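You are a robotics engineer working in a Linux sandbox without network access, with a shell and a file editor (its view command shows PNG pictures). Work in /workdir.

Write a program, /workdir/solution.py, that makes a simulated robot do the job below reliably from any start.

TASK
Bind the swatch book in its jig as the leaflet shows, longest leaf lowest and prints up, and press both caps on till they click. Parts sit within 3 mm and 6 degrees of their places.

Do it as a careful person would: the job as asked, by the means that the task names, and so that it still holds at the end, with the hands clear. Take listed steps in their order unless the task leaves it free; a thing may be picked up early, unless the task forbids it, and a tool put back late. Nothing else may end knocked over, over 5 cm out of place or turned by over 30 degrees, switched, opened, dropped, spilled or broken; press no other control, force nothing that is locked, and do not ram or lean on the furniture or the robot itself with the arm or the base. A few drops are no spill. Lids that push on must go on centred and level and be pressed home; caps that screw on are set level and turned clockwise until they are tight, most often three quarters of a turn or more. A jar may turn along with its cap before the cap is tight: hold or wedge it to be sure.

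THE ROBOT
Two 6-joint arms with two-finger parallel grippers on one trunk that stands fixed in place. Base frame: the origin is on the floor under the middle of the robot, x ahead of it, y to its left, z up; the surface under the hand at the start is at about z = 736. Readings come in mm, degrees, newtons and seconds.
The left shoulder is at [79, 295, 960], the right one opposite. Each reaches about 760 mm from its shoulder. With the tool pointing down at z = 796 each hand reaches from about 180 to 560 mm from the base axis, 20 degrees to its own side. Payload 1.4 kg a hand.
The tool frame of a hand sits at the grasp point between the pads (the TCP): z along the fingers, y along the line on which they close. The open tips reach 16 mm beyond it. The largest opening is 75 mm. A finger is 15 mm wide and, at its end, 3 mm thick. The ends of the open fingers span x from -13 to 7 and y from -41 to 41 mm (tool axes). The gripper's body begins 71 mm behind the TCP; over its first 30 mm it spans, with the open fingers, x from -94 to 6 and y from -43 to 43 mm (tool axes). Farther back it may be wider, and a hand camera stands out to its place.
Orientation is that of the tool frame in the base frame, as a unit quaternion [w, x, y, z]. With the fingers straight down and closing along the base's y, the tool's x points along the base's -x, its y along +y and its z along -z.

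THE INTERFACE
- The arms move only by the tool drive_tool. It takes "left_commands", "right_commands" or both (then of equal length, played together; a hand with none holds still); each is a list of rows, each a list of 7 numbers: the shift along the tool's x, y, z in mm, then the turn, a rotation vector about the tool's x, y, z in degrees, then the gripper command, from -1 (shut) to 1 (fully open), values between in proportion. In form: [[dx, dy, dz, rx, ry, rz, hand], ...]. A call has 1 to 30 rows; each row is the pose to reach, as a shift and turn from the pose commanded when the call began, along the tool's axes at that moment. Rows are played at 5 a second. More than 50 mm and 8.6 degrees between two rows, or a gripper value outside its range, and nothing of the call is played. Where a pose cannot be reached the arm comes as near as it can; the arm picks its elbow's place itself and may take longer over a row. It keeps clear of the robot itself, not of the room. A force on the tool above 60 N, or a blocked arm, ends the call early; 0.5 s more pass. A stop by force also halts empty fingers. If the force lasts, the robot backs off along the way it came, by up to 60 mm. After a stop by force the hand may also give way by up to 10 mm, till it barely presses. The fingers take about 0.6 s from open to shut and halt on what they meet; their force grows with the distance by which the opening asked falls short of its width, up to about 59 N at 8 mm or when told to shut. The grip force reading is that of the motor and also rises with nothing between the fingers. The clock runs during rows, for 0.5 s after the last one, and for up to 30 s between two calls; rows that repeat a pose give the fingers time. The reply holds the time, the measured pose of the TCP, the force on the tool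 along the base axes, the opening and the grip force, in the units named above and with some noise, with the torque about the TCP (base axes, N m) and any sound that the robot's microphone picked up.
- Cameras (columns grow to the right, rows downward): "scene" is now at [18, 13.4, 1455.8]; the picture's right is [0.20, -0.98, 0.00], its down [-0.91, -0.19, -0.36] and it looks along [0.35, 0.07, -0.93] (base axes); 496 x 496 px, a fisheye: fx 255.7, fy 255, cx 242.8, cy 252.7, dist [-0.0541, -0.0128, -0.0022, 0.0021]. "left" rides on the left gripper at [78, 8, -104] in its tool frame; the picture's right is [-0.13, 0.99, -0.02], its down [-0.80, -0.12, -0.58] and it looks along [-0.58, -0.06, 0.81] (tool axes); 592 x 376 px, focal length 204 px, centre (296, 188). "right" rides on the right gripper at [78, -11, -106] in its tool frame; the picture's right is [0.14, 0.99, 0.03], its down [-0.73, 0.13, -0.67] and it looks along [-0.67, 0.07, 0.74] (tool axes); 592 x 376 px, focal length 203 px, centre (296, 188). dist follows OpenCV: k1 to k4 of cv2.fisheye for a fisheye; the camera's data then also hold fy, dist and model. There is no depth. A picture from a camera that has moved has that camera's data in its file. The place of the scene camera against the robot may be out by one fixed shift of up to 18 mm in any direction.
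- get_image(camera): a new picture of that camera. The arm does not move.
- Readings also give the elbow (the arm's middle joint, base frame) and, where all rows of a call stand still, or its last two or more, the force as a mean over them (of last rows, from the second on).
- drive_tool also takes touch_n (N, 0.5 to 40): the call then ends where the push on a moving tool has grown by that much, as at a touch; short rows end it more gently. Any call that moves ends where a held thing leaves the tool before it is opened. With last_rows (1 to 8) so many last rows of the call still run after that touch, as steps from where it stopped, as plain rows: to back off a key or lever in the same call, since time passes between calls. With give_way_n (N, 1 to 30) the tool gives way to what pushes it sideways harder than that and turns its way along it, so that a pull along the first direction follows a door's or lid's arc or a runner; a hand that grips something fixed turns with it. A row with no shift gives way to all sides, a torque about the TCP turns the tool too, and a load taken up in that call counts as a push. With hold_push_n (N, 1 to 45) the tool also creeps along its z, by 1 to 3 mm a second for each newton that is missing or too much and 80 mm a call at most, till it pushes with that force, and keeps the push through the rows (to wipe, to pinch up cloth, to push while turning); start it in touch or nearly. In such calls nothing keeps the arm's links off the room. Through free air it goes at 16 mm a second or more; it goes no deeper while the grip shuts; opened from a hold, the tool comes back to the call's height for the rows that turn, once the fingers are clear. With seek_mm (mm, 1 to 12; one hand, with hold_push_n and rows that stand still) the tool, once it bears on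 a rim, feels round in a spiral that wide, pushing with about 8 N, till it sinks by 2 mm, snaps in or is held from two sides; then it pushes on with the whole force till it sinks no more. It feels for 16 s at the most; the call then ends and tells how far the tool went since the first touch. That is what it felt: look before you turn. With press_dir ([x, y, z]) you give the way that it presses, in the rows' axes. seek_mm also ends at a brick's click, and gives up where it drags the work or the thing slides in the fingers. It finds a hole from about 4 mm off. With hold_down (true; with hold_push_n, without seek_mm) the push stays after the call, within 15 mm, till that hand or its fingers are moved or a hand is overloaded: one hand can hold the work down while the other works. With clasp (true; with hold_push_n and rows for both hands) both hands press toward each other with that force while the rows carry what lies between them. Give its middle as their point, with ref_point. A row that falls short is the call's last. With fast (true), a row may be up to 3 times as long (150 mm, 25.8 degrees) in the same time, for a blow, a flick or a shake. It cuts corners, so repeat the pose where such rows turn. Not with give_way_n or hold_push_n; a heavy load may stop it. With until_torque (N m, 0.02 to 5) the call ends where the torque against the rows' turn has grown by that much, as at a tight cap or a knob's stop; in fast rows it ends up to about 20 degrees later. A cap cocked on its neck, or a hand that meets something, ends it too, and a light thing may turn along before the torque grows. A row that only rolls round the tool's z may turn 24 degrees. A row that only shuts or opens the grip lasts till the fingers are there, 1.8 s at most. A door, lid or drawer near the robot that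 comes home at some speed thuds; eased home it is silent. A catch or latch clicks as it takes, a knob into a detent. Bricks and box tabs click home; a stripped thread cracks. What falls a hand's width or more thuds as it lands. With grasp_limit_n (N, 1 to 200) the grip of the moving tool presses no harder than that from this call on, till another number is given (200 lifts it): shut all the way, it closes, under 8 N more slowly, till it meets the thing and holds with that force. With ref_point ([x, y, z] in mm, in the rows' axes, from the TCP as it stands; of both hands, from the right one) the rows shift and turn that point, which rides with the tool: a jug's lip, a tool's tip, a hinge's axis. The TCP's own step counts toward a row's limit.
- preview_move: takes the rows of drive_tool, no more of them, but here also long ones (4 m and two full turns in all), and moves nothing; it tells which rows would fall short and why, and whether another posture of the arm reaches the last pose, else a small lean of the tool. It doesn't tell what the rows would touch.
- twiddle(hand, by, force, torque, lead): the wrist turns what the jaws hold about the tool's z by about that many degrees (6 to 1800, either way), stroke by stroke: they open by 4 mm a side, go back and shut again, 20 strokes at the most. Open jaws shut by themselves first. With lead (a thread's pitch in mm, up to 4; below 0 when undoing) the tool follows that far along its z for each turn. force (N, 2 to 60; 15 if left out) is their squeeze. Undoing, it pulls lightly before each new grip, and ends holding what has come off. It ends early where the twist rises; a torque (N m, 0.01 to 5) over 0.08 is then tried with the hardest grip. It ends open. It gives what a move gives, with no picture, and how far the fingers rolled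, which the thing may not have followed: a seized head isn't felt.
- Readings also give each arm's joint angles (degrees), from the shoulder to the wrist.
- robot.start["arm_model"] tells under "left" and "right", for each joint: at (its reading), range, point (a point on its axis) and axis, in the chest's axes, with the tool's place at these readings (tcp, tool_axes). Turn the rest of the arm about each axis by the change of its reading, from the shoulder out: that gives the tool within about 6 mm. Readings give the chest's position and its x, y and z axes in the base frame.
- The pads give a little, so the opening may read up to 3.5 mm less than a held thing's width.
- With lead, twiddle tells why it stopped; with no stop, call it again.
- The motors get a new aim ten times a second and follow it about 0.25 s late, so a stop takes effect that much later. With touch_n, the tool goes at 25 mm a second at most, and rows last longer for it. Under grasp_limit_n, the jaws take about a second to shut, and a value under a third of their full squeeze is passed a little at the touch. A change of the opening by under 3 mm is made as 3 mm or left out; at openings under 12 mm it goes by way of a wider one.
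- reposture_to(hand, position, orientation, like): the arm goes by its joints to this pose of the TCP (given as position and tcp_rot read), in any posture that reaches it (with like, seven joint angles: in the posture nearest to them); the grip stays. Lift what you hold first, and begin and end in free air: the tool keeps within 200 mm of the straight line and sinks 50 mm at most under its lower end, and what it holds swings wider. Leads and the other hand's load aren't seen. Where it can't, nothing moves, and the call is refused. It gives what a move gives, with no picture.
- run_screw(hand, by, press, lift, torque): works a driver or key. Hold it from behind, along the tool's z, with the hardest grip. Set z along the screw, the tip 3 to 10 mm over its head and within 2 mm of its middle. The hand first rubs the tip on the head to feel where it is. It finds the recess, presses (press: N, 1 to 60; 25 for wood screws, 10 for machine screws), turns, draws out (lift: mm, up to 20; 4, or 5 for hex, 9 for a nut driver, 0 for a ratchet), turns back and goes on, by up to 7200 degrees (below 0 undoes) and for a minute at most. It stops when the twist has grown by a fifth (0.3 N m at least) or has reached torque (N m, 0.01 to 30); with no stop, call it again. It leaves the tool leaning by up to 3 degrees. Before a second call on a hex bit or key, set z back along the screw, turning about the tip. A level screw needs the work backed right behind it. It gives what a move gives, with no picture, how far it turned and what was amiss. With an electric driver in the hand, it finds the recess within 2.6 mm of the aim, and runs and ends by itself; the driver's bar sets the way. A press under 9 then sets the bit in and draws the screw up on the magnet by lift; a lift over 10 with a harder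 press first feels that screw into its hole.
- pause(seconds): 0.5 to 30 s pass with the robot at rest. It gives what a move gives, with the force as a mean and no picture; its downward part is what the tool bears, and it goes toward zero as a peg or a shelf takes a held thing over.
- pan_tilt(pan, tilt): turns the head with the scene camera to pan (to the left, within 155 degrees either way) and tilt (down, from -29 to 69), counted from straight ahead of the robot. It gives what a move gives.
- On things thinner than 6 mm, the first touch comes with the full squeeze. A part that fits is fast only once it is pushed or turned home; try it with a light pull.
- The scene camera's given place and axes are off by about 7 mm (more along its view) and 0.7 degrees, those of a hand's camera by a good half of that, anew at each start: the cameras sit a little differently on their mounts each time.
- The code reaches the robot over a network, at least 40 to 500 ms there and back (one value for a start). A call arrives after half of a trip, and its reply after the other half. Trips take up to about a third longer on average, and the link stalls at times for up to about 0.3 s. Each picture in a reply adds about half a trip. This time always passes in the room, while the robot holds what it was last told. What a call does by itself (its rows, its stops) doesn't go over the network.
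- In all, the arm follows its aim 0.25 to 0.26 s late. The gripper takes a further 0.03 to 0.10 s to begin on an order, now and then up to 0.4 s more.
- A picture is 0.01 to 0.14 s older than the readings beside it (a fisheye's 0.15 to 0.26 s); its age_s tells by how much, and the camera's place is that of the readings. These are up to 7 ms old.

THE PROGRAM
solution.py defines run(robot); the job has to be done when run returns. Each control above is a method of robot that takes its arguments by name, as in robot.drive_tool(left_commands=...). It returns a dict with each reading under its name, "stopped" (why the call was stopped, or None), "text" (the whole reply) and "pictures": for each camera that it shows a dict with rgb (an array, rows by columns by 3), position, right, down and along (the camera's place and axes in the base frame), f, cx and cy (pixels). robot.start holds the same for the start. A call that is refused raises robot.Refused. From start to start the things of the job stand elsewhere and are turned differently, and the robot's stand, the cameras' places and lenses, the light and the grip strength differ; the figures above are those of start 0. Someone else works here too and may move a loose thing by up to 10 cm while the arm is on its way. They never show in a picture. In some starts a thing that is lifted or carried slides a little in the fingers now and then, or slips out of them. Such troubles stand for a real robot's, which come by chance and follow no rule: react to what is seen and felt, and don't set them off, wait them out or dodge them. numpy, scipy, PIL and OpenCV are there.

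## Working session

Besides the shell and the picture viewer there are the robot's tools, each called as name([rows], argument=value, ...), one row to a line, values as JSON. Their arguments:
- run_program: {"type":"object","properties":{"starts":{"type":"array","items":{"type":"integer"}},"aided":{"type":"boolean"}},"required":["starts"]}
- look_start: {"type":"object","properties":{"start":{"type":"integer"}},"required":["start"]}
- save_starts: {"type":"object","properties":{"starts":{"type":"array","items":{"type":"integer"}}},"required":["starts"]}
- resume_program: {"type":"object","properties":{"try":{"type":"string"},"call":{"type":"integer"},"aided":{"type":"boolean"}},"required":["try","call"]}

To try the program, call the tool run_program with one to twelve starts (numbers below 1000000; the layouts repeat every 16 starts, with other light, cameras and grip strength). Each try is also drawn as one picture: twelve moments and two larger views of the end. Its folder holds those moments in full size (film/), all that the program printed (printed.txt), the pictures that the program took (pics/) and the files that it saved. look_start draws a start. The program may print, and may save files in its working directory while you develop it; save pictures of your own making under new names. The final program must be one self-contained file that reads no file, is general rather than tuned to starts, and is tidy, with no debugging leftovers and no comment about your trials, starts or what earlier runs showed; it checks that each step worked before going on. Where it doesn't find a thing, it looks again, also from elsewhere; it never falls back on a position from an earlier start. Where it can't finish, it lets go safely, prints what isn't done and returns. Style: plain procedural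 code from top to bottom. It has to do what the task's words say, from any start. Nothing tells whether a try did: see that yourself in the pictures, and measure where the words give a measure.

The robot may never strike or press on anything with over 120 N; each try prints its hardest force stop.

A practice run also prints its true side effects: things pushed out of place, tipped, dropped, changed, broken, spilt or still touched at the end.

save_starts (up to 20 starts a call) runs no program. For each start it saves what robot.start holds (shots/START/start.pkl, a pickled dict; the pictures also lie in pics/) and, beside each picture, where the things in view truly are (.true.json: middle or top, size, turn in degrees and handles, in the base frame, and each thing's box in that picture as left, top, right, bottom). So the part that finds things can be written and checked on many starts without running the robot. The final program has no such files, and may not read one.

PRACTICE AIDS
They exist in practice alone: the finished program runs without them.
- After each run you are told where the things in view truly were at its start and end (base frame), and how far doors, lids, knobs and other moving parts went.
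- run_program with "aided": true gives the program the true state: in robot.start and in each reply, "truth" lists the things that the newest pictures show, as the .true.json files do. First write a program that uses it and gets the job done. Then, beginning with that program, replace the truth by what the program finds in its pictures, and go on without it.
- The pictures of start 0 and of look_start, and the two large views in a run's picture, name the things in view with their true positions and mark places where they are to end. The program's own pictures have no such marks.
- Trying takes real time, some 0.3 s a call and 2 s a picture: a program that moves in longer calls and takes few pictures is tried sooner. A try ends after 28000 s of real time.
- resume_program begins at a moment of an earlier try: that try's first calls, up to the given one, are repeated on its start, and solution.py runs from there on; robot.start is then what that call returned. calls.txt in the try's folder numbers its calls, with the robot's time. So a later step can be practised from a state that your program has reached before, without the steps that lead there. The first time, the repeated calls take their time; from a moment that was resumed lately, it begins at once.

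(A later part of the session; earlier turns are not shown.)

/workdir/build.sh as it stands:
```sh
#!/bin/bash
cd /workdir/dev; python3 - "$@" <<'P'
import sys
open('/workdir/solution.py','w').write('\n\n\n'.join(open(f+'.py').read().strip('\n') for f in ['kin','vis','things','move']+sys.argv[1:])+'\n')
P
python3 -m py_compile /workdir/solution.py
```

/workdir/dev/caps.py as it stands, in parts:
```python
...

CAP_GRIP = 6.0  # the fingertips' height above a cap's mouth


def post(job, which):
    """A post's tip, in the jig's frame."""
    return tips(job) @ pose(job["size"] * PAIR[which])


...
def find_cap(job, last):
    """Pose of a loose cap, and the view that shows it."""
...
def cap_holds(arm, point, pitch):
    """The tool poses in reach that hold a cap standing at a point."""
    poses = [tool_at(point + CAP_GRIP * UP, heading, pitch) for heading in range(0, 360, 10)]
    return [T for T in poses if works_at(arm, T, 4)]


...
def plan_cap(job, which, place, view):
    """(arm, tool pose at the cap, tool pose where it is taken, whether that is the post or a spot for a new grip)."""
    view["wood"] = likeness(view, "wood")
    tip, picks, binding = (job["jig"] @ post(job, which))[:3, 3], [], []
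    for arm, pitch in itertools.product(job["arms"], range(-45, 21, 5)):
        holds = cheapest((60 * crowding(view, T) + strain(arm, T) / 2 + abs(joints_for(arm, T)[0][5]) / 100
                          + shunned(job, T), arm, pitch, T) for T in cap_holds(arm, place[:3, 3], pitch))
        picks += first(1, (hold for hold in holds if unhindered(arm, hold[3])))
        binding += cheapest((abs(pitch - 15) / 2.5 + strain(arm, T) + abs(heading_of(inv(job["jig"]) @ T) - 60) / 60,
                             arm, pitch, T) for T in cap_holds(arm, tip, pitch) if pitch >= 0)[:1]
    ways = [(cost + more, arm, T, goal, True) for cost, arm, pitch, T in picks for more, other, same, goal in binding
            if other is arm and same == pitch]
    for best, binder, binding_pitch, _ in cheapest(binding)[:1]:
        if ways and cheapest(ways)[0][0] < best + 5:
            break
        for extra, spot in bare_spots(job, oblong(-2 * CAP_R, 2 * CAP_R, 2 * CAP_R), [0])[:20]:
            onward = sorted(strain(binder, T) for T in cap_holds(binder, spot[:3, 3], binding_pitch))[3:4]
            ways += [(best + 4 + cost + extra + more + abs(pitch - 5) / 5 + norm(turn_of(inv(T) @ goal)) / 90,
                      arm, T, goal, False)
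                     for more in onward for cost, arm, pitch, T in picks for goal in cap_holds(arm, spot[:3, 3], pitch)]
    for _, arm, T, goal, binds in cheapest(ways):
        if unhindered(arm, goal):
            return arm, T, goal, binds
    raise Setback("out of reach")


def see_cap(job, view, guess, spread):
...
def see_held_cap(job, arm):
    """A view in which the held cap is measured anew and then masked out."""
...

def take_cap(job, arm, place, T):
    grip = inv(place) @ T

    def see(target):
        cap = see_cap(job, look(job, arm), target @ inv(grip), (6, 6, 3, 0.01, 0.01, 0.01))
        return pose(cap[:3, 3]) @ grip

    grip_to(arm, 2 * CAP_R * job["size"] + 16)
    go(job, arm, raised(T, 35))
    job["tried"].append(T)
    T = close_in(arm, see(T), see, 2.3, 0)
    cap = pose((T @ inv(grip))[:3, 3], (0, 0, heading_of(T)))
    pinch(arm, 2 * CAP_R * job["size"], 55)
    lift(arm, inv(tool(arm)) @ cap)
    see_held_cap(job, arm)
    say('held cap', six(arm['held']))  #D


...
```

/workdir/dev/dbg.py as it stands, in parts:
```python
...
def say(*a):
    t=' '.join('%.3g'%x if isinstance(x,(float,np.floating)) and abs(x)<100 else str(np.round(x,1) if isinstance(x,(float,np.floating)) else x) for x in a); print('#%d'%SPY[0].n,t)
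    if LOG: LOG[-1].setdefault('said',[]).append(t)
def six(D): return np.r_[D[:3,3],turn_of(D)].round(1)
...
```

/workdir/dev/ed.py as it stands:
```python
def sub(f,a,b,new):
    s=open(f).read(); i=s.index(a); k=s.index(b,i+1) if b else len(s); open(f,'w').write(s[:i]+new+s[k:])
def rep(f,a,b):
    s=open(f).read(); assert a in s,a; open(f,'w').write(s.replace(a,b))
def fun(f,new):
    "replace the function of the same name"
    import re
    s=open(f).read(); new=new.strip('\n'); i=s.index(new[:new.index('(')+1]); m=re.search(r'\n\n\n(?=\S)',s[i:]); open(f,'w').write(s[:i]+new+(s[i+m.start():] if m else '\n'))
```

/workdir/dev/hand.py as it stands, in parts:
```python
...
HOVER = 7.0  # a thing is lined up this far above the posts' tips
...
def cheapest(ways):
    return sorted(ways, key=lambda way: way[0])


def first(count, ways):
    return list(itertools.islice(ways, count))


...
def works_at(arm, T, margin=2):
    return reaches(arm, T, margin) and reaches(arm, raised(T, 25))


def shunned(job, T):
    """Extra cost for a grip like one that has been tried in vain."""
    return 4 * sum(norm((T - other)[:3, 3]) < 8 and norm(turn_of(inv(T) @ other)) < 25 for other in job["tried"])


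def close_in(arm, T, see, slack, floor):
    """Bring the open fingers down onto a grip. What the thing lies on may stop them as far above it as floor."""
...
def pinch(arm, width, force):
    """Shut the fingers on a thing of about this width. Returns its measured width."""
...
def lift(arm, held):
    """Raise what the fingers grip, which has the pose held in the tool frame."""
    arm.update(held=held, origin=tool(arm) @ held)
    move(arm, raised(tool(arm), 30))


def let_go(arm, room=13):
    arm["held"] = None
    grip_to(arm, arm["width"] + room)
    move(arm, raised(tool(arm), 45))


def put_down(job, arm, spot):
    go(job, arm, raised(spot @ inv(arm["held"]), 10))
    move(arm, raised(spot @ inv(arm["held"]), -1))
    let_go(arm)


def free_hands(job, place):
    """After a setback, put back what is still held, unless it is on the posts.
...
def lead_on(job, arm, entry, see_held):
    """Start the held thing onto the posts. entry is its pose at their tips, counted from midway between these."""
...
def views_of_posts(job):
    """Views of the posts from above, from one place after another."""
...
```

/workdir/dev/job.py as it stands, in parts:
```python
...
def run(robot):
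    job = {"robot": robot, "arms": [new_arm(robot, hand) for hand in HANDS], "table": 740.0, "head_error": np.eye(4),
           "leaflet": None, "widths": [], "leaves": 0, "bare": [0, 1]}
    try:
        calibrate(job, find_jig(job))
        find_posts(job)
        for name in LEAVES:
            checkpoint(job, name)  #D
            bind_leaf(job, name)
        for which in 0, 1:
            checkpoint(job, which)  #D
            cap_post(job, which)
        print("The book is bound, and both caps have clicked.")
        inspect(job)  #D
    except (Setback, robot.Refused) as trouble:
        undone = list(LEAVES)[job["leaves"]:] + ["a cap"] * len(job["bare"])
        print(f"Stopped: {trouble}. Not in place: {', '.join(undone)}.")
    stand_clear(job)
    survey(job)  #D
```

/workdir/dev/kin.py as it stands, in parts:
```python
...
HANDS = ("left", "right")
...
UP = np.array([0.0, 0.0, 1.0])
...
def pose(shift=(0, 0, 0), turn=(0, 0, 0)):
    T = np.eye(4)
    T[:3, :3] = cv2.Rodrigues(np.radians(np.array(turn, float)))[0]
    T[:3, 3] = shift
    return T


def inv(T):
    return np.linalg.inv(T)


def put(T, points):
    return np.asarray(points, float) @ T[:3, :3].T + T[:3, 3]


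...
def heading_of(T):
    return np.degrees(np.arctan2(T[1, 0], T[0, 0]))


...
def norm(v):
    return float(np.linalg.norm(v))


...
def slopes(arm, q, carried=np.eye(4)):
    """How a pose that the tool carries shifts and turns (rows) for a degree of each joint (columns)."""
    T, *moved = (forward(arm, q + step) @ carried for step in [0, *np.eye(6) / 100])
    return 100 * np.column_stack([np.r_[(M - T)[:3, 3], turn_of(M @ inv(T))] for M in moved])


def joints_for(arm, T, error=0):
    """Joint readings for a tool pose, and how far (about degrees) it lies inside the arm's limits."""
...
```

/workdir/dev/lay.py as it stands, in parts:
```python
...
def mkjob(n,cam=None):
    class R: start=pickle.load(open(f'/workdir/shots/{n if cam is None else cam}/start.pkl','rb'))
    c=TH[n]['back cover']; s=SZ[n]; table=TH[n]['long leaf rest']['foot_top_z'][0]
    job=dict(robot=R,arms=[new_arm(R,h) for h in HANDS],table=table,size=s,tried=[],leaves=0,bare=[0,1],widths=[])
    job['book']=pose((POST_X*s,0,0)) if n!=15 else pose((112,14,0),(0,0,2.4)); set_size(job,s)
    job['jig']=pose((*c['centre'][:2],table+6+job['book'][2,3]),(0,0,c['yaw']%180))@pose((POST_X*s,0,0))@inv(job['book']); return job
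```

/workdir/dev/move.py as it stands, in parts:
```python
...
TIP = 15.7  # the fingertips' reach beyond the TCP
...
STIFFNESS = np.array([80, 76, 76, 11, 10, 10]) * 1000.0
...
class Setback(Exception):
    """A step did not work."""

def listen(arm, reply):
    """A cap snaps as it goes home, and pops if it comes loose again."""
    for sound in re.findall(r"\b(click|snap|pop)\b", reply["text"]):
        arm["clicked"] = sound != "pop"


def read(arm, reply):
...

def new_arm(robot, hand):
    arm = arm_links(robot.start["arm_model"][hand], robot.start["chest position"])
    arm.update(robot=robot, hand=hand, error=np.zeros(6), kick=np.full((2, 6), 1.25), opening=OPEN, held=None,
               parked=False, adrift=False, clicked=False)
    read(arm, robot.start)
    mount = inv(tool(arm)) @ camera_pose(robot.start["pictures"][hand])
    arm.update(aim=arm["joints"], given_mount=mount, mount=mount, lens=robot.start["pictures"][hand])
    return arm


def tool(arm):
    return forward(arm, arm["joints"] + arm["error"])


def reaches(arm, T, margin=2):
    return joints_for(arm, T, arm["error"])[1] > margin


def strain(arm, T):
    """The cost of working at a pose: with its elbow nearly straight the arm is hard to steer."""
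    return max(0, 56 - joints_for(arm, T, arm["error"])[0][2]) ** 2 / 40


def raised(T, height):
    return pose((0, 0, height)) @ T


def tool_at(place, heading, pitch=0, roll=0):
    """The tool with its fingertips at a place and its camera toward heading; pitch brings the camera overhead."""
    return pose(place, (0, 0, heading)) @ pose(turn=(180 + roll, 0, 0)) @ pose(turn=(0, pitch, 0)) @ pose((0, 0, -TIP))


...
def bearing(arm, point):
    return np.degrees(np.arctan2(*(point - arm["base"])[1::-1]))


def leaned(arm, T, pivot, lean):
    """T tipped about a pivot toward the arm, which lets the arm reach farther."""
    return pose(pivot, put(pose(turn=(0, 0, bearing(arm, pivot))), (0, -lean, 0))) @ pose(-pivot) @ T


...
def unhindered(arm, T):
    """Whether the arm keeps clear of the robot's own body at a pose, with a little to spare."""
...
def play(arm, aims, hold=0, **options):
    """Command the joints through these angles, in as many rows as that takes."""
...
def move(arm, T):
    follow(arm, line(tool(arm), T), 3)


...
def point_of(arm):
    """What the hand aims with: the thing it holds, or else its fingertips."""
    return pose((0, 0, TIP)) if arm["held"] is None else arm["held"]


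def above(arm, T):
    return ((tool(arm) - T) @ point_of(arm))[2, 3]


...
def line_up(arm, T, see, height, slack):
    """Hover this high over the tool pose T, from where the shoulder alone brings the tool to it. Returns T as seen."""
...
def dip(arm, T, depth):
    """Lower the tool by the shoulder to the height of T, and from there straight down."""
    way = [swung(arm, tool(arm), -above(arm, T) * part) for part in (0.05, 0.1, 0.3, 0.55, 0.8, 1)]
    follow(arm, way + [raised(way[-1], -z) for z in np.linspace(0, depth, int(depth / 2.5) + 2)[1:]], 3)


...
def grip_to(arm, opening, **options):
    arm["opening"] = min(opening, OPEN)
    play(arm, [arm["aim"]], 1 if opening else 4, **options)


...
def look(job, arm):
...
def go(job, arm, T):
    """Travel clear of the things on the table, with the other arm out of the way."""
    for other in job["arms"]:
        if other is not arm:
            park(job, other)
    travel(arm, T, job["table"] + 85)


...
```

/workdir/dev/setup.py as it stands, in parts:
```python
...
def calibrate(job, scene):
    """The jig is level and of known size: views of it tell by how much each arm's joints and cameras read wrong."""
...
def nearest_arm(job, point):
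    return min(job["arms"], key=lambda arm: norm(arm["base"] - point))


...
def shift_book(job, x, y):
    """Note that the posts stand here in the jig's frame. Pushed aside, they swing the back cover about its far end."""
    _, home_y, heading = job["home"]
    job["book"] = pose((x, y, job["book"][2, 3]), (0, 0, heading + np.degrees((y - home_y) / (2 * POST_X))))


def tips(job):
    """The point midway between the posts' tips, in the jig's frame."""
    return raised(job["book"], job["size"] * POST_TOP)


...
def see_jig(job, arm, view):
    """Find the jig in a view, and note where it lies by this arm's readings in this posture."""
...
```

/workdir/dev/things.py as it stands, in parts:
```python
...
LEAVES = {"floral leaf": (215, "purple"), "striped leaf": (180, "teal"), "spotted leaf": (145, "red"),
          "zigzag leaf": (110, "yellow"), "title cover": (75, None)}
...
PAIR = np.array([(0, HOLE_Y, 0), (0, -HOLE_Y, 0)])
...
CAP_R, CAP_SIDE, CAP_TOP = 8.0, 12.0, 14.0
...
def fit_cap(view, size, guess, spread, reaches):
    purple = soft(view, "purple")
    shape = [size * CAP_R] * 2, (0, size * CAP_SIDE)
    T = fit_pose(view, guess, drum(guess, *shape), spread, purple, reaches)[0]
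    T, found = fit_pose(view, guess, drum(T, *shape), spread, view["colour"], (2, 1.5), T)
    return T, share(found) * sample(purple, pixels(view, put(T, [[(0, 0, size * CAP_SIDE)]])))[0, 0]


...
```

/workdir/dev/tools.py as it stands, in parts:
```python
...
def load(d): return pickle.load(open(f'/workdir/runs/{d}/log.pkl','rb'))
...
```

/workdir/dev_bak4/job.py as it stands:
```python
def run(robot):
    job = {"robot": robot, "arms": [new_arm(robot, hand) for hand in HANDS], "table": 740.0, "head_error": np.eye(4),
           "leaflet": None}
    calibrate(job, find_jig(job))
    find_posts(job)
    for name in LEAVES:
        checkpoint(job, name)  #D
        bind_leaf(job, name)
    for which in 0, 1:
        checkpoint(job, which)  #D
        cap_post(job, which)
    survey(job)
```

```bash
cd /workdir; for r in 027_start12 027_start11; do n=$(grep -n 'CHECKPOINT 0' runs/$r/printed.txt | cut -d: -f1); echo == $r; tail -n +$n runs/$r/printed.txt | sed -E 's/ +/ /g; s/\[ /[/g; s/\. / /g; s/\.\]/]/g; s/ \]/]/g' | grep -v '^ $' | grep -v hover | cut -c1-150 | head -70; done
```

```text
== 027_start12
#355 CHECKPOINT 0
#358 scene caps [(0.79, array([464., -380])), (0.78, array([488., -116])), (0.41, array([466., -48])), (0.35, array([500., -54])), (0.0, array([358., 
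#360 found cap 1 [452.2 -388.7 743.4 -0.1 -0.1 -0]
#363 spots 27
#363 plan right [453.6 -389 765 -15.3 -174.4 -0.7] [392.5 39.5 768.7 -15.3 -174.4 -0.7] False
#377 high 3.06 [-0.9 -0.6 -3.2 -0.4 -0.4 0] 0 0.5
#383 high 0.372 [0.4 -0.4 -0.3 -0 -0.2 -0.1] 0 2
#384 width 14.8 16
#386 held cap [-0.8 0 22.1 -179.7 -0.1 -8.3]
#396 found cap 1 [394.3 36.7 744 -0 -0 -0]
#396 plan left [394.3 32.7 765.1 -119.3 -119.3 -15.7] [480.1 124.1 808.3 -129.9 -109 -17.1] True
#407 high -1.34 [0.1 -0.5 1.5 -0.2 0.8 0.1] 0 0.5
#408 width 14.7 16
#410 held cap [-1.9 -0 20.1 -178.2 0.1 -24.2]
#413 tips [95.7 0.17] 0.641 True
#424 entered [0 -0 -6 0 -0.9 0]
#425 press 8 [-3.8, 1.9, 6.8]
#426 press 16 [-4.9, 2.7, 15.3]
#427 press 24 [-2.8, 1.7, 23.1]
#428 press 32 [-4.3, 2.7, 30.4]
#429 press 40 [-3.4, 1.9, 36.4]
#430 REPLY ['heard: snap']
#430 press 48 [-3.6, 2.3, 42.4]
#431 REPLY ['heard: pop']
#431 eased [1.4, -1.6, 8.3]
#433 SETBACK it did not click
cap: it did not click
#435 found cap 1 [485.2 130.9 772 0.1 0.2 -0]
#435 plan left [484.5 126.9 793.1 -129.9 -109 -17.1] [479.9 124.3 808.3 -129.9 -109 -17.1] True
#447 high -2.88 [-0.5 -0.5 3 0.1 1.7 0.5] 0 0.5
#453 high 1.89 [0.5 1.1 -1.8 -0.3 0.1 -0] 0 -0.941
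#454 width 14.6 16
#456 held cap [-1.7 -0.3 23.1 -178.4 -0 -23.4]
#458 tips [95.77 -0.8] 0.594 True
#471 entered [-0.2 0 -5.1 -0.1 -1.2 -0]
#472 press 8 [-5.4, 3.7, 6.2]
#473 press 16 [1.4, -0.4, 14.5]
#474 press 24 [-5.0, 3.9, 22.1]
#475 press 32 [1.1, -0.6, 30.3]
#476 REPLY ['heard: snap']
#476 press 40 [0.8, 1.7, 34.8]
#477 eased [-1.9, 1.4, 7.0]
#479 CHECKPOINT 1
#482 scene caps [(0.76, array([488., -116])), (0.76, array([502., 136])), (0.44, array([464., -54])), (0.36, array([500., -52])), (0.0, array([506., -
#485 found cap 1 [484.4 -118 741.1 -0 0.1 0]
#488 spots 27
#488 plan right [484.4 -119.4 762.7 -124.7 -124.7 -5.4] [391.7 38.5 768.7 -100.9 -144 -4.4] False
#497 high -3.2 [-1 -1.8 3.1 0.5 -0.3 0.2] 0 0.5
#502 high -1.86 [-0.5 -1.5 1.8 0.2 -0.2 0.1] 0 -1
#503 width 14.8 16
#505 held cap [0.3 0.3 19.7 179.7 -0.3 6.7]
#515 found cap 1 [398.7 34.1 744.3 0 -0.1 -0]
#515 plan left [402.5 35.5 765.4 28.7 -162.7 3.8] [508.2 122.2 808.3 -139.6 -97.8 -18.4] True
#529 high -0.438 [-0 0.3 0.4 -0.3 -0.4 -0.1] 0 0.5
#530 width 14.8 16
#532 held cap [-1.4 -0 21.2 -178.2 -0.1 -23.3]
#536 tips [96.11 -0.1] 0.688 True
#545 entered [0.2 -0.3 -3.3 0.1 0.3 -0.1]
#547 entered [0.2 -0 -7.4 0.2 -0.4 -0.1] again
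#548 press 8 [-2.1, 1.8, 7.6]
#549 press 16 [0.3, -1.2, 15.6]
#550 press 24 [-4.9, 3.9, 24.8]
#551 press 32 [1.6, -0.1, 30.0]
#552 press 40 [-4.0, 2.8, 36.7]
#553 press 48 [-3.7, 4.0, 44.2]
#554 REPLY ['heard: snap']
#554 press 56 [-3.5, 2.6, 51.4]
#555 REPLY ['heard: pop']
#555 eased [0.0, 0.3, 7.6]
#557 SETBACK it did not click
== 027_start11
#416 CHECKPOINT 0
#420 scene caps [(1.0, array([352., 8])), (0.87, array([752., -248])), (0.41, array([496., -92])), (0.4, array([452., -104])), (0.29, array([454., -78
#423 found cap 1 [349.8 13 752.6 -0.1 0.2 0]
#423 plan left [350.5 9 773.8 -107.9 -128.6 -14.2] [478.8 96.1 816.8 -139.6 -97.8 -18.4] True
#438 high 3.01 [0.8 -0.5 -2.9 -0.9 -0.3 -0.1] 0 0.5
#447 high 2.5 [0.3 0.2 -2.6 -0.2 -0.5 0] 0 2
#448 width 15.8 16.9
#450 held cap [-1.5 -0.3 24.2 -178.5 0.2 -21.4]
#453 tips [93.52 -8] 0.625 True
#467 entered [-0.1 0.1 -6 -0.7 -0.1 -0]
#468 press 8 [0.2, -0.5, 7.0]
#469 press 16 [0.3, -0.4, 14.7]
#470 REPLY ['heard: snap']
#470 press 24 [-2.1, 1.3, 22.8]
#471 eased [1.9, -2.1, 10.5]
#473 CHECKPOINT 1
#476 scene caps [(0.94, array([500., 108])), (0.87, array([752., -248])), (0.44, array([496., -90])), (0.39, array([452., -104])), (0.25, array([454.,
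#479 found cap 1 [756.6 -256.6 749.7 -0.1 -0.2 -0]
#482 spots 42
#482 SETBACK out of reach
cap: out of reach
#485 found cap 1 [752.8 -257.4 746.5 -0.1 -0.2 -0]
#488 spots 42
#488 SETBACK out of reach
cap: out of reach
#491 found cap 1 [755.4 -255.4 748.9 -0.1 -0.2 -0]
#494 spots 42
#494 SETBACK out of reach
cap: out of reach
#497 found cap 1 [751.3 -257.9 747.3 -0.1 -0.1 -0]
#500 spots 42
#500 SETBACK out of reach
cap: out of reach
#503 found cap 1 [754.6 -255.4 748.8 -0.1 -0.2 -0]
#506 spots 42
#506 SETBACK out of reach
cap: out of reach
#509 found cap 1 [755.9 -255 749.8 -0.1 -0.2 -0]
#513 spots 42
#513 SETBACK out of reach
cap: out of reach
#516 found cap 1 [751.7 -257.1 747.1 -0.2 -0.2 -0]
#519 spots 42
#519 SETBACK out of reach
cap: out of reach
#522 found cap 1 [755.4 -256.1 748.4 -0.1 -0.2 -0]
#525 spots 42
#525 SETBACK out of reach
cap: out of reach
Stopped: a cap could not be pressed on Not in place: a cap.
```

```bash
cd /workdir/dev; cat off.py vt.py tools.py hist.py lint.py; python3 -W ignore - <<'P'
from lay import *
for n in range(16):
    print(n,[ (round(k[1]),round(k[2]),t['size']) for k,t in TH[n].items() if k[0]=='cap'], np.round(TH[n]['back cover']['centre']), TH[n]['back cover']['yaw'])
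print({k:(t['centre'],t['size'],t['yaw']) for k,t in TH[11].items()})
P
```

```text
"offline access to the built solution with a logged job"
import sys,pickle,time
from tools import *
S={}; exec(open('/workdir/solution.py').read(),S); globals().update({k:v for k,v in S.items() if not k.startswith('__')})
class N: n=0
S['SPY'].append(N)
def mkv(e,job=None):
    v=dict(e); v['rgb']=cv2.imdecode(e['rgb'],1)
    v['clear']=beside_gripper(v,e['mount'],e['width']) if 'mount' in e else np.ones(v['rgb'].shape[:2],np.float32)
    if job and 'mount' not in e and job['leaflet'] is not None: hide(v["clear"], pixels(v, put(inv(v["pose"]), job["leaflet"])))
    return balanced(v,e['table'])
def at(D,n): return mkv([e for e in D['log'] if e['n']<=n][-1],D['job'])
from kin import *
from tools import *
exec(open('/workdir/dev/vis.py').read())
exec(open('/workdir/dev/things.py').read())
from vis0 import draw,RUNS,scale_of,table_of
MO=pickle.load(open('/workdir/dev/mounts.pkl','rb'))
def mkview(d,e):
    v=dict(e['pic']); h=e['cam']
    if h=='scene': v['pose']=camera_pose(v); v['clear']=np.ones(v['rgb'].shape[:2],np.float32)
    else: v['pose']=e['read'][h]@MO[d,h]; v['clear']=beside_gripper(v,MO[d,h],e['r'][h+'_grip_width'])
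    v['clear'][[0,1,-2,-1]]=0; v['clear'][:,[0,1,-2,-1]]=0
    v['colour']=(v['rgb']/table_colour(v,740)).astype(np.float32); return v
exec(open('/workdir/dev/move.py').read())
def mkv(e):
    v=dict(e); v['rgb']=cv2.imdecode(e['rgb'],1)
    v['clear']=beside_gripper(v,e['mount'],e['width']) if 'mount' in e else np.ones(v['rgb'].shape[:2],np.float32); return balanced(v,e['table'])
def dots(v,P,box,k=3,col=(0,255,0),r=16):
    "zoomed crop box=(cx,cy,w,h) with camera-frame points P"
    o=(int(np.clip(box[0]-box[2]/2,0,v['rgb'].shape[1]-box[2])),int(np.clip(box[1]-box[3]/2,0,v['rgb'].shape[0]-box[3]))); im=zoom(v['rgb'],(*o,o[0]+box[2],o[1]+box[3]),k)
    for p in pixels(v,np.reshape(P,(-1,3))): cv2.circle(im,tuple((((p-o+.5)*k-.5)*16).astype(int).tolist()),r,col,-1,cv2.LINE_AA,4)
    return im
ER=pickle.load(open('/workdir/dev/errors.pkl','rb'))
def mkcal(d,e,D):
    v=mkview(d,e); h=e['cam']; a=D['arms'][h]; v['pose']=pose(-ER[d][:3])@forward(a,joints_for(a,e['read'][h])[0]+ER[d,h])@MO[d,h]; return v
import pickle,glob,numpy as np,cv2
np.set_printoptions(precision=2, suppress=True, linewidth=170)
def load(d): return pickle.load(open(f'/workdir/runs/{d}/log.pkl','rb'))
def sheet(ims,cols,out='/workdir/pics/a.png',labels=None):
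    h=max(i.shape[0] for i in ims);w=max(i.shape[1] for i in ims)
    W=np.zeros((h*((len(ims)+cols-1)//cols),w*cols,3),np.uint8)
    for k,i in enumerate(ims):
        i=np.ascontiguousarray(np.clip(i,0,255).astype(np.uint8))
        if i.ndim==2: i=np.dstack([i]*3)
        if labels:
            cv2.putText(i,str(labels[k]),(3,13),0,.45,(0,0,0),3);cv2.putText(i,str(labels[k]),(3,13),0,.45,(255,255,0),1)
        W[h*(k//cols):h*(k//cols)+i.shape[0],w*(k%cols):w*(k%cols)+i.shape[1]]=i
    cv2.imwrite(out,W[...,::-1])
def zoom(im,box,k): return cv2.resize(im[box[1]:box[3],box[0]:box[2]],None,fx=k,fy=k,interpolation=cv2.INTER_CUBIC)
def plot(x,y,c,xr,yr,size=240,grid=.5):
    im=np.full((size,size,3),255,np.uint8); f=lambda a,b:(int((a/xr+1)/2*size),int((1-b/yr)/2*size))
    for g in np.arange(-10,10)*grid: cv2.line(im,f(-xr,g),f(xr,g),(200,)*3 if g else (0,0,0))
    cv2.line(im,f(0,-yr),f(0,yr),(0,0,0)); im[:,0]=0; im[0]=0
    for a,b,k in zip(x,y,c): cv2.circle(im,f(a,b),2,[(255,0,0),(255,160,0),(0,0,255),(0,170,200)][int(k)],-1)
    return im
from vt import *
import sys
D=load(sys.argv[1]); last={}
for e in D['log']:
    for t in e['truth'] or []:
        if t['name'].startswith(tuple(sys.argv[2:])):
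            k=(t['centre'],t['yaw'],t['tilt'])
            if last.get(t['name'])!=k: print(e['n'],t['name'][:5],*[int(x) for x in (*k[0],k[1],k[2])],end=' | ')
            last[t['name']]=k
import ast,sys,builtins,symtable
src=open('/workdir/solution.py').read(); t=symtable.symtable(src,'s','exec'); G={s.get_name() for s in t.get_symbols() if s.is_assigned() or s.is_imported() or s.is_namespace()}; used=set()
def walk(t):
    for s in t.get_symbols():
        if s.is_global() and s.is_referenced():
            used.add(s.get_name())
            if s.get_name() not in G and not hasattr(builtins,s.get_name()): print('undefined',s.get_name(),'in',t.get_name())
    for c in t.get_children(): walk(c)
walk(t); print('unused',G-used-{'run'}); print('long',[i+1 for i,l in enumerate(src.split('\n')) if len(l)>120 and not l.endswith('#D')][:12], len(src.split('\n')),'lines')
0 [(290, -21, [17.0, 17.0, 15.0]), (566, -248, [17.0, 17.0, 15.0])] [381.  73. 764.] -93.0
1 [(529, 51, [15.0, 15.0, 13.0]), (348, -33, [15.0, 15.0, 13.0])] [465.  84. 770.] -85.0
2 [(443, 72, [16.0, 16.0, 14.0]), (281, 13, [16.0, 16.0, 14.0])] [371. 123. 760.] -83.0
3 [(336, -68, [15.0, 15.0, 13.0]), (501, -87, [15.0, 15.0, 13.0])] [415. 135. 768.] -83.0
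4 [(417, -444, [16.0, 16.0, 14.0]), (551, -132, [16.0, 16.0, 14.0])] [488.  -7. 772.] -91.0
5 [(619, -208, [16.0, 16.0, 14.0]), (529, 33, [16.0, 16.0, 14.0])] [390.  52. 759.] -85.0
6 [(398, -63, [16.0, 16.0, 14.0]), (493, -291, [16.0, 16.0, 14.0])] [452.  66. 757.] -85.0
7 [(361, -201, [15.0, 15.0, 13.0]), (610, -286, [15.0, 15.0, 13.0])] [433. -65. 754.] -87.0
8 [(582, -497, [15.0, 15.0, 13.0]), (548, -194, [15.0, 15.0, 13.0]), (611, -516, [15.0, 15.0, 13.0]), (624, -525, [15.0, 15.0, 13.0]), (655, -546, [15.0, 15.0, 13.0])] [471. -61. 760.] -88.0
9 [(373, -375, [16.0, 16.0, 14.0]), (324, -109, [16.0, 16.0, 14.0])] [402.  30. 754.] -85.0
10 [(446, -360, [16.0, 16.0, 14.0]), (528, -385, [16.0, 16.0, 14.0])] [386. -25. 763.] -96.0
11 [(351, 10, [17.0, 17.0, 15.0]), (754, -247, [17.0, 17.0, 15.0])] [484.   0. 776.] -98.0
12 [(464, -374, [16.0, 16.0, 14.0]), (485, -107, [16.0, 16.0, 14.0])] [482.  42. 767.] -94.0
13 [(578, -81, [16.0, 16.0, 14.0]), (524, -201, [16.0, 16.0, 14.0])] [528.   3. 767.] -93.0
14 [(304, -202, [17.0, 17.0, 15.0]), (412, 95, [17.0, 17.0, 15.0])] [475. -11. 765.] -93.0
15 [(598, -326, [17.0, 17.0, 15.0]), (389, -105, [17.0, 17.0, 15.0])] [ 530. -109.  762.] -93.0
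{'floral leaf': ([490.0, 263.0, 771.0], [227.0, 57.0, 4.0], -67.0), 'striped leaf': ([450.0, -300.0, 771.0], [190.0, 57.0, 4.0], 111.0), 'spotted leaf': ([572.0, 298.0, 771.0], [153.0, 57.0, 4.0], -67.0), 'zigzag leaf': ([394.0, 239.0, 771.0], [116.0, 57.0, 4.0], -80.0), 'title cover': ([539.0, -267.0, 771.0], [79.0, 57.0, 4.0], -56.0), ('cap', 351.0, 10.0): ([351.0, 10.0, 756.0], [17.0, 17.0, 15.0], -2.0), ('cap', 754.0, -247.0): ([754.0, -247.0, 756.0], [17.0, 17.0, 15.0], 69.0), 'short leaf rest': ([494.0, -284.0, 759.0], [76.0, 190.0, 20.0], -69.0), 'long leaf rest': ([490.0, 263.0, 759.0], [84.0, 266.0, 20.0], -67.0), 'back cover': ([484.0, 0.0, 776.0], [238.0, 63.0, 36.0], -98.0), 'leaflet': ([823.0, 38.0, 890.0], [447.0, 205.0, 282.0], -97.0), 'table sign': ([909.0, 561.0, 799.0], [216.0, 52.0, 100.0], -52.0), 'checked fabric bolt': ([888.0, -510.0, 773.0], [151.0, 288.0, 49.0], -5.0)}
```

```bash
cd /workdir/dev; python3 -W ignore - <<'P'
from lay import *
job=mkjob(11); arm=job['arms'][1]; p=np.array([754,-247,job['table']+7])
print(arm['base'],arm['upper'],arm['fore'],arm['wrist'],arm['tool'],arm['offset'],job['table'])
for pitch in (-50,-45,-40,-30,-15,0,15,30,40,45):
    row=[]
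    for roll in (0,10,20,30,40,50,60,70):
        b=max(((joints_for(arm,tool_at(p,h,pitch,s*roll))[1],h,s) for h in range(0,360,3) for s in (1,-1)))
        row.append('%5.1f/%3d'%(b[0],b[1]))
    print(pitch,*row)
print('press')
for n in range(16):
    job=mkjob(n); out=[]
    for w in 0,1:
        top=put(job['jig']@post(job,w),(0,0,7)); best=[]
        for roll in (0,5,10,15):
            c=[(joints_for(a,T)[0][2],a['hand'][0],h) for a in job['arms'] for h in range(0,360,10) for s in (1,-1) for T in [tool_at(top,h,0,s*roll)] if works_at(a,T,4)]
            best.append('%d%s'%max(c)[:2] if c else '-')
        out.append(best)
    print(n,out)
P
```

```text
[  59.9 -299.8  960.1] 263.9778399790407 252.27393840823117 73.93941453411492 [ 44.02   0.03 166.3 ] 20.002499843769527 749.0
-50   2.6/183   3.8/171   7.0/207  11.5/216  16.2/144  20.3/138  23.0/135  23.7/132
-45  -3.4/183  -1.8/198   2.3/156   8.0/147  13.9/138  19.1/234  22.6/129  23.7/126
-40  -9.8/183  -7.9/168  -2.6/153   4.3/141  11.5/135  17.8/129  22.1/243  23.7/246
-30 -23.8/183 -20.5/159 -12.5/141  -2.6/129   7.1/123  15.3/117  21.1/114  23.6/111
-15 -46.1/183 -36.9/120 -23.0/108  -9.4/102   3.0/ 99  13.1/ 99  20.2/ 96  23.5/ 96
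0 -40.5/342 -33.0/ 51 -20.9/ 66  -8.1/ 75   3.7/ 78  13.5/ 78  20.3/288  23.5/ 81
15 -24.6/330 -17.5/324  -9.6/315  -0.5/309   8.1/303  14.9/297  19.9/294  22.4/294
30 -15.9/321  -9.5/ 51  -3.3/312   3.6/ 60   8.9/ 63  14.0/ 66  17.5/300  20.3/ 66
40 -12.2/ 51  -6.8/ 54  -1.3/ 57   3.9/309   8.0/306  12.6/ 63  15.9/306  18.4/309
45 -12.4/315  -7.7/ 54  -1.8/ 57   3.2/309   7.1/ 60  10.7/ 60  14.6/ 60  17.2/312
press
0 [['120l', '125l', '131l', '135l'], ['112l', '117l', '122l', '128l']]
1 [['100l', '106l', '111l', '118l'], ['91l', '98l', '105l', '111l']]
2 [['130l', '135l', '140l', '145l'], ['123l', '128l', '134l', '139l']]
3 [['118l', '124l', '129l', '135l'], ['112l', '118l', '123l', '128l']]
4 [['78l', '86l', '93l', '100l'], ['66l', '75l', '84l', '91l']]
5 [['118l', '123l', '129l', '134l'], ['111l', '117l', '122l', '128l']]
6 [['104l', '108l', '115l', '121l'], ['96l', '101l', '107l', '114l']]
7 [['85l', '93l', '99l', '105l'], ['77l', '85l', '93l', '100l']]
8 [['73l', '82l', '90l', '97l'], ['63l', '73l', '81l', '89l']]
9 [['113l', '118l', '123l', '129l'], ['105l', '112l', '117l', '123l']]
10 [['103l', '109l', '115l', '121l'], ['95l', '102l', '108l', '114l']]
11 [['76l', '84l', '92l', '99l'], ['63l', '73l', '82l', '89l']]
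12 [['86l', '92l', '99l', '106l'], ['73l', '82l', '90l', '98l']]
13 [['61l', '71l', '80l', '88l'], ['45l', '59l', '68l', '78l']]
14 [['82l', '90l', '97l', '103l'], ['70l', '79l', '87l', '94l']]
15 [['-', '47r', '59r', '70r'], ['-', '-', '41r', '57r']]
```

```bash
cd /workdir/dev; python3 - <<'P'
from ed import *
fun('move.py','''
def listen(arm, reply):
    """A cap snaps as it goes home, and pops if it comes loose again."""
    arm["heard"] += re.findall(r"\\b(click|snap|pop)\\b", reply["text"])
''')
rep('move.py','def new_arm(robot, hand):','def new_arm(robot, hand, heard):')
rep('move.py','adrift=False, clicked=False)','adrift=False, heard=heard)')
rep('lay.py','new_arm(R,h)','new_arm(R,h,[])')
rep('job.py','''    job = {"robot": robot, "arms": [new_arm(robot, hand) for hand in HANDS], "table": 740.0, "head_error": np.eye(4),
           "leaflet": None, "widths": [], "leaves": 0, "bare": [0, 1]}
''','''    job = {"robot": robot, "table": 740.0, "head_error": np.eye(4), "leaflet": None, "widths": [], "heard": [],
           "leaves": 0, "bare": [0, 1]}
    job["arms"] = [new_arm(robot, hand, job["heard"]) for hand in HANDS]
''')
rep('caps.py','''CAP_GRIP = 6.0  # the fingertips' height above a cap's mouth
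''','''CAP_GRIP = 6.0  # the fingertips' height above a cap's mouth
CAP_SLIDE = 7.0  # a cap slides this far onto its post before it has to be pressed
''')
rep('caps.py','range(-45, 21, 5)','range(-35, 21, 5)')
rep('caps.py','return [T for T in poses if works_at(arm, T, 4)]','return [T for T in poses if works_at(arm, T, 4)]')
rep('caps.py','picks += first(1, (hold for hold in holds if unhindered(arm, hold[3])))','picks += first(1, (hold for hold in holds if strain(arm, hold[3]) < 6 and unhindered(arm, hold[3])))')
rep('caps.py','''    for best, binder, binding_pitch, _ in cheapest(binding)[:1]:
        if ways and cheapest(ways)[0][0] < best + 5:''','''    for best, binder, binding_pitch, _ in cheapest(binding)[:1]:
        if not picks or ways and cheapest(ways)[0][0] < best + 5:''')
rep('caps.py','''    for _, arm, T, goal, binds in cheapest(ways):
        if unhindered(arm, goal):
            return arm, T, goal, binds
    raise Setback("out of reach")''','''    return next((way[1:] for way in cheapest(ways) if unhindered(way[1], way[3])), None)''')
sub('caps.py','def take_cap(',None,'''def cap_tracker(job, arm, place, T):
    """A function that tells by the hand's camera where the tool pose T lies, which goes with the cap at place."""
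    def see(target):
        cap = see_cap(job, look(job, arm), target @ inv(T) @ place, (6, 6, 3, 0.01, 0.01, 0.01))
        return pose((cap - place)[:3, 3]) @ T

    return see


def draw_in(job, place):
    """Hook a cap that stands too far out with the back of the shut fingers and draw it nearer. Returns its new place."""
    arm = nearest_arm(job, place[:3, 3])
    heading = bearing(arm, place[:3, 3])
    outward = put(pose(turn=(0, 0, heading)), (1, 0, 0))
    point = place[:3, 3] + 18 * outward + 3 * UP
    hooks = [leaned(arm, tool_at(point, heading + 85) @ pose((4, 0, 0)), point, lean) for lean in range(30, 66, 5)]
    T = next((T for T in hooks if reaches(arm, T, 10)), hooks[-1])
    if not reaches(arm, T, 1) or not reaches(arm, pose(-60 * outward) @ T):
        raise Setback("out of reach")
    see = cap_tracker(job, arm, place, T)
    grip_to(arm, 0)
    go(job, arm, raised(T, 40))
    dip(arm, line_up(arm, see(T), see, 22, 2.5), 0)
    say('hook', six(inv(see(T)) @ tool(arm)), arm['force'])  #D
    move(arm, pose(-55 * outward) @ tool(arm))
    say('drawn', look(job, arm)['n'], arm['force'])  #D
    move(arm, raised(tool(arm), 30))
    return pose(-50 * outward) @ place


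def take_cap(job, arm, place, T):
    see = cap_tracker(job, arm, place, T)
    grip_to(arm, 2 * CAP_R * job["size"] + 16)
    go(job, arm, raised(T, 35))
    job["tried"].append(T)
    cap = pose((close_in(arm, see(T), see, 2.3, 0) @ inv(T) @ place)[:3, 3], (0, 0, heading_of(T)))
    pinch(arm, 2 * CAP_R * job["size"], 30)
    lift(arm, inv(tool(arm)) @ cap)
    see_held_cap(job, arm)
    say('held cap', six(arm['held']))  #D


def set_cap(job, arm, which, goal):
    entry = pose(job["size"] * PAIR[which] - 0.5 * UP, (0, 0, heading_of(goal) - heading_of(job["jig"] @ tips(job))))
    lead_on(job, arm, entry, lambda: see_held_cap(job, arm))
    let_go(arm, 7)


def cap_seat(job, which):
    """Where a cap sits on a post, in the jig's frame."""
    return raised(post(job, which), -job["size"] * CAP_SLIDE)


def sits_on_post(job, which):
    for view in views_of_posts(job):
        guess = view["jig"] @ cap_seat(job, which)
        seen, quality = fit_cap(view, job["size"], guess, (4, 4, 2, 0.5, 0.5, 0.01), (12, 6, 3))
        view["cap"] = seen, job["size"]  #D
        say('on post', quality, six(inv(guess) @ seen))  #D
        if quality > 0.6 and norm((seen - guess)[:3, 3]) < 8:
            shift_book(job, *(job["book"] + inv(view["jig"]) @ (seen - guess))[:2, 3])
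            return True
    return False


def clicked(job):
    return job["heard"][-1:] in (["click"], ["snap"])


def push(arm, start, force):
    """Bear straight down with the fingertips: each joint is commanded as far from start as its torque takes."""
    J = slopes(arm, arm["joints"] + arm["error"], point_of(arm))
    play(arm, np.linspace(arm["aim"], start + np.degrees(np.degrees(-J[2]) * force / STIFFNESS), 4)[1:], 2)


def press_cap(job, which):
    """Press on top of the cap that sits on a post with the shut fingertips, harder and harder till it clicks."""
    top = put(job["jig"] @ cap_seat(job, which), job["size"] * CAP_TOP * UP)
    poses = [(abs(roll) / 2 + abs(turn - 60) / 60, tool_at(top, heading_of(job["jig"]) + turn, 0, roll) @ pose((1.5, 0, 0)))
             for turn, roll in itertools.product(range(-180, 180, 10), range(-20, 21, 5))]
    ways = cheapest((cost + strain(arm, T) + shunned(job, T), arm, T)
                    for arm in job["arms"] for cost, T in poses if works_at(arm, T, 5))
    if not ways:
        raise Setback("out of reach")
    _, arm, T = ways[0]
    job["tried"].append(T)
    see = cap_tracker(job, arm, job["jig"] @ cap_seat(job, which), T)
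    grip_to(arm, 0)
    go(job, arm, raised(T, 25))
    arm["jig"] = job["jig"]
    see_jig(job, arm, look(job, arm))
    T = line_up(arm, see(pose(put(arm["jig"] @ inv(job["jig"]), top) - top) @ T), see, HOVER, 0.7)
    dip(arm, T, 1)
    say(' touch', six(inv(see(T)) @ tool(arm)), arm['force'], arm['hand'], six(T))  #D
    start = arm["joints"]
    for force in range(8, 81, 6):
        push(arm, start, force)
        say(' press', force, arm['force'])  #D
        if clicked(job) or arm["force"][2] > 52:
            break
    say(' pressed', six(inv(see(raised(T, above(arm, T)))) @ tool(arm)))  #D
    push(arm, start, 0)
    move(arm, raised(tool(arm), 30))


def cap_post(job, which):
    """Step by step: draw a cap in or pass it on as needed, set it on the post, press it, and see that it is there."""
    place, job["tried"] = None, []
    job["heard"].clear()
    for _ in range(14):
        try:
            place, target = free_hands(job, place), job["jig"] @ post(job, which)
            if place is not None and norm((place - target)[:2, 3]) < 30 and sits_on_post(job, which):
                if clicked(job):
                    job["bare"].remove(which)
                    return
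                press_cap(job, which)
                continue
            place, view = find_cap(job, place)
            plan = plan_cap(job, which, place, view)
            if plan is None:
                place = draw_in(job, place)
                continue
            arm, T, goal, binds = plan
            say('plan', arm['hand'], six(T), six(goal), binds)  #D
            take_cap(job, arm, place, T)
            if binds:
                place = target
                set_cap(job, arm, which, goal)
            else:
                place = pose(put(goal, (0, 0, TIP)) - CAP_GRIP * UP, (0, 0, heading_of(goal)))
                put_down(job, arm, place)
        except Setback as setback:
            say('SETBACK', setback)  #D
            print(f"cap: {setback}")
    raise Setback("a cap could not be pressed on")
''')
P
cd ..; ./build.sh setup hand leaves caps job dbg && python3 dev/lint.py; cat dev/exp7.py; sed -n '414,420p' runs/027_start11/calls.txt | cut -c1-150
```

```text
unused set()
long [522, 1156, 1224, 1399, 1413, 1481, 1582, 1586, 1588, 1592, 1597, 1603] 1625 lines
def run(robot):
    L,R=[new_arm(robot,h) for h in HANDS]; job=dict(table=745)
    park(job,L); park(job,R)
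    def pv(arm,T):
        D=inv(forward(arm,arm['aim']))@T
        return robot.preview_move(**{arm['hand']+'_commands':[np.r_[D[:3,3],turn_of(D),1].tolist()]})
    T=tool_at((330,0,860),180); travel(L,T,860); r=pv(R,T); print(list(r),r['text'])
    park(job,L); print('lead',(L['aim']-L['joints']).round(2))
    T=forward(L,np.array([74,-6,154,17,20,-29.])); print(pv(L,T)['text'])
    travel(L,raised(T,20),860); travel(L,pose((-40,-30,20))@T,800); L['aim']=L['joints']
    park(job,L); print('lead',(L['aim']-L['joints']).round(2))
    for k in range(2):
        r=robot.pause(seconds=.5); T=forward(L,L['aim'])
        r2=robot.reposture_to(hand='left',position=T[:3,3].tolist(),orientation=np.roll(Rotation.from_matrix(T[:3,:3]).as_quat(),1).tolist(),like=list(r['left_joint angles']))
        read(L,r2); print(r2['time']-r['time'],r2['stopped'],[l for l in r2['text'].split('\n') if not l.startswith(('left_','right_','chest'))]); print('lead',(L['aim']-L['joints']).round(2))
        travel(L,tool_at((330,0,860),180),860); park(job,L); print('lead',(L['aim']-L['joints']).round(2))
    print(' '*3000)
414 896.4 s drive_tool
415 899.8 s drive_tool
416 900.0 s get_image
417 907.1 s drive_tool
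418 913.8 s drive_tool
419 915.0 s drive_tool
420 915.3 s get_image
```

```bash
cd /workdir; cat > resume.sh <<'E'
#!/bin/bash
# resume.sh RUN KEY : debug build that goes on from a checkpoint of that run
cd /workdir/dev; python3 - "$@" <<'P'
import sys,pickle,base64,re
run,key=sys.argv[1:3]; D=pickle.load(open(f'/workdir/runs/{run}/log.pkl','rb')); key=[k for k in D['ckpt'] if str(k).startswith(key)][0]
s=open('job.py').read()
a=s.index('        calibrate(job'); b=s.index('        for name in LEAVES')
s=s[:a]+f'''        import base64; old=pickle.loads(base64.b64decode({base64.b64encode(D['ckpt'][key])!r}))
        for arm,o in zip(job["arms"],old.pop("arms")): o.pop("heard",0); o.pop("lens"); arm.update(o)
        old.pop("heard",0); job.update(old); JOB[:]=[job]
'''+s[b:]
s=s.replace('for name in LEAVES:','for name in list(LEAVES)[job["leaves"]:]:').replace('for which in 0, 1:','for which in list(job["bare"]):')
s=s.replace('new_arm(robot, hand, job["heard"])','dict(robot=robot,heard=job["heard"])').replace('o.pop("lens"); ','')
open('job_resume.py','w').write(s)
print(re.findall(r'#(\d+) CHECKPOINT %s'%key,open(f'/workdir/runs/{run}/printed.txt').read()))
P
cd ..; ./build.sh setup hand leaves caps job_resume dbg
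E
chmod +x resume.sh; ./resume.sh 027_start11 1
```

```text
['473']
```

resume_program(try="027_start11", call=473, aided=true)

```text
start 11: the program ran to its end; ended at 1714 s after 334 calls; force stops 0; side effects: none; picture: runs/028_start11/film.png
truly, at the start (base frame, mm): floral swatch leaf middle [490.0, 263.0, 771.0], turned -67.0 degrees; striped swatch leaf middle [450.0, -300.0, 771.0], turned 111.0 degrees; spotted swatch leaf middle [572.0, 298.0, 771.0], turned -67.0 degrees; zigzag swatch leaf middle [394.0, 239.0, 771.0], turned -80.0 degrees; title cover middle [539.0, -267.0, 771.0], turned -56.0 degrees; post cap middle [351.0, 10.0, 756.0], turned -2.0 degrees; post cap middle [754.0, -247.0, 756.0], turned 69.0 degrees; short leaf rest middle [494.0, -284.0, 759.0], turned -69.0 degrees; long leaf rest middle [490.0, 263.0, 759.0], turned -67.0 degrees
truly, at the end (base frame, mm): floral swatch leaf middle [470.0, 8.0, 766.0], turned -92.0 degrees; striped swatch leaf middle [471.0, 27.0, 770.0], turned -92.0 degrees; spotted swatch leaf middle [471.0, 46.0, 774.0], turned -92.0 degrees; zigzag swatch leaf middle [472.0, 64.0, 778.0], turned -91.0 degrees; title cover middle [472.0, 83.0, 783.0], turned -91.0 degrees; post cap middle [458.0, 109.0, 793.0], turned -27.0 degrees; post cap middle [487.0, 108.0, 793.0], turned -67.0 degrees; short leaf rest middle [494.0, -284.0, 759.0], turned -69.0 degrees; long leaf rest middle [497.0, 265.0, 759.0], turned -67.0 degrees
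```

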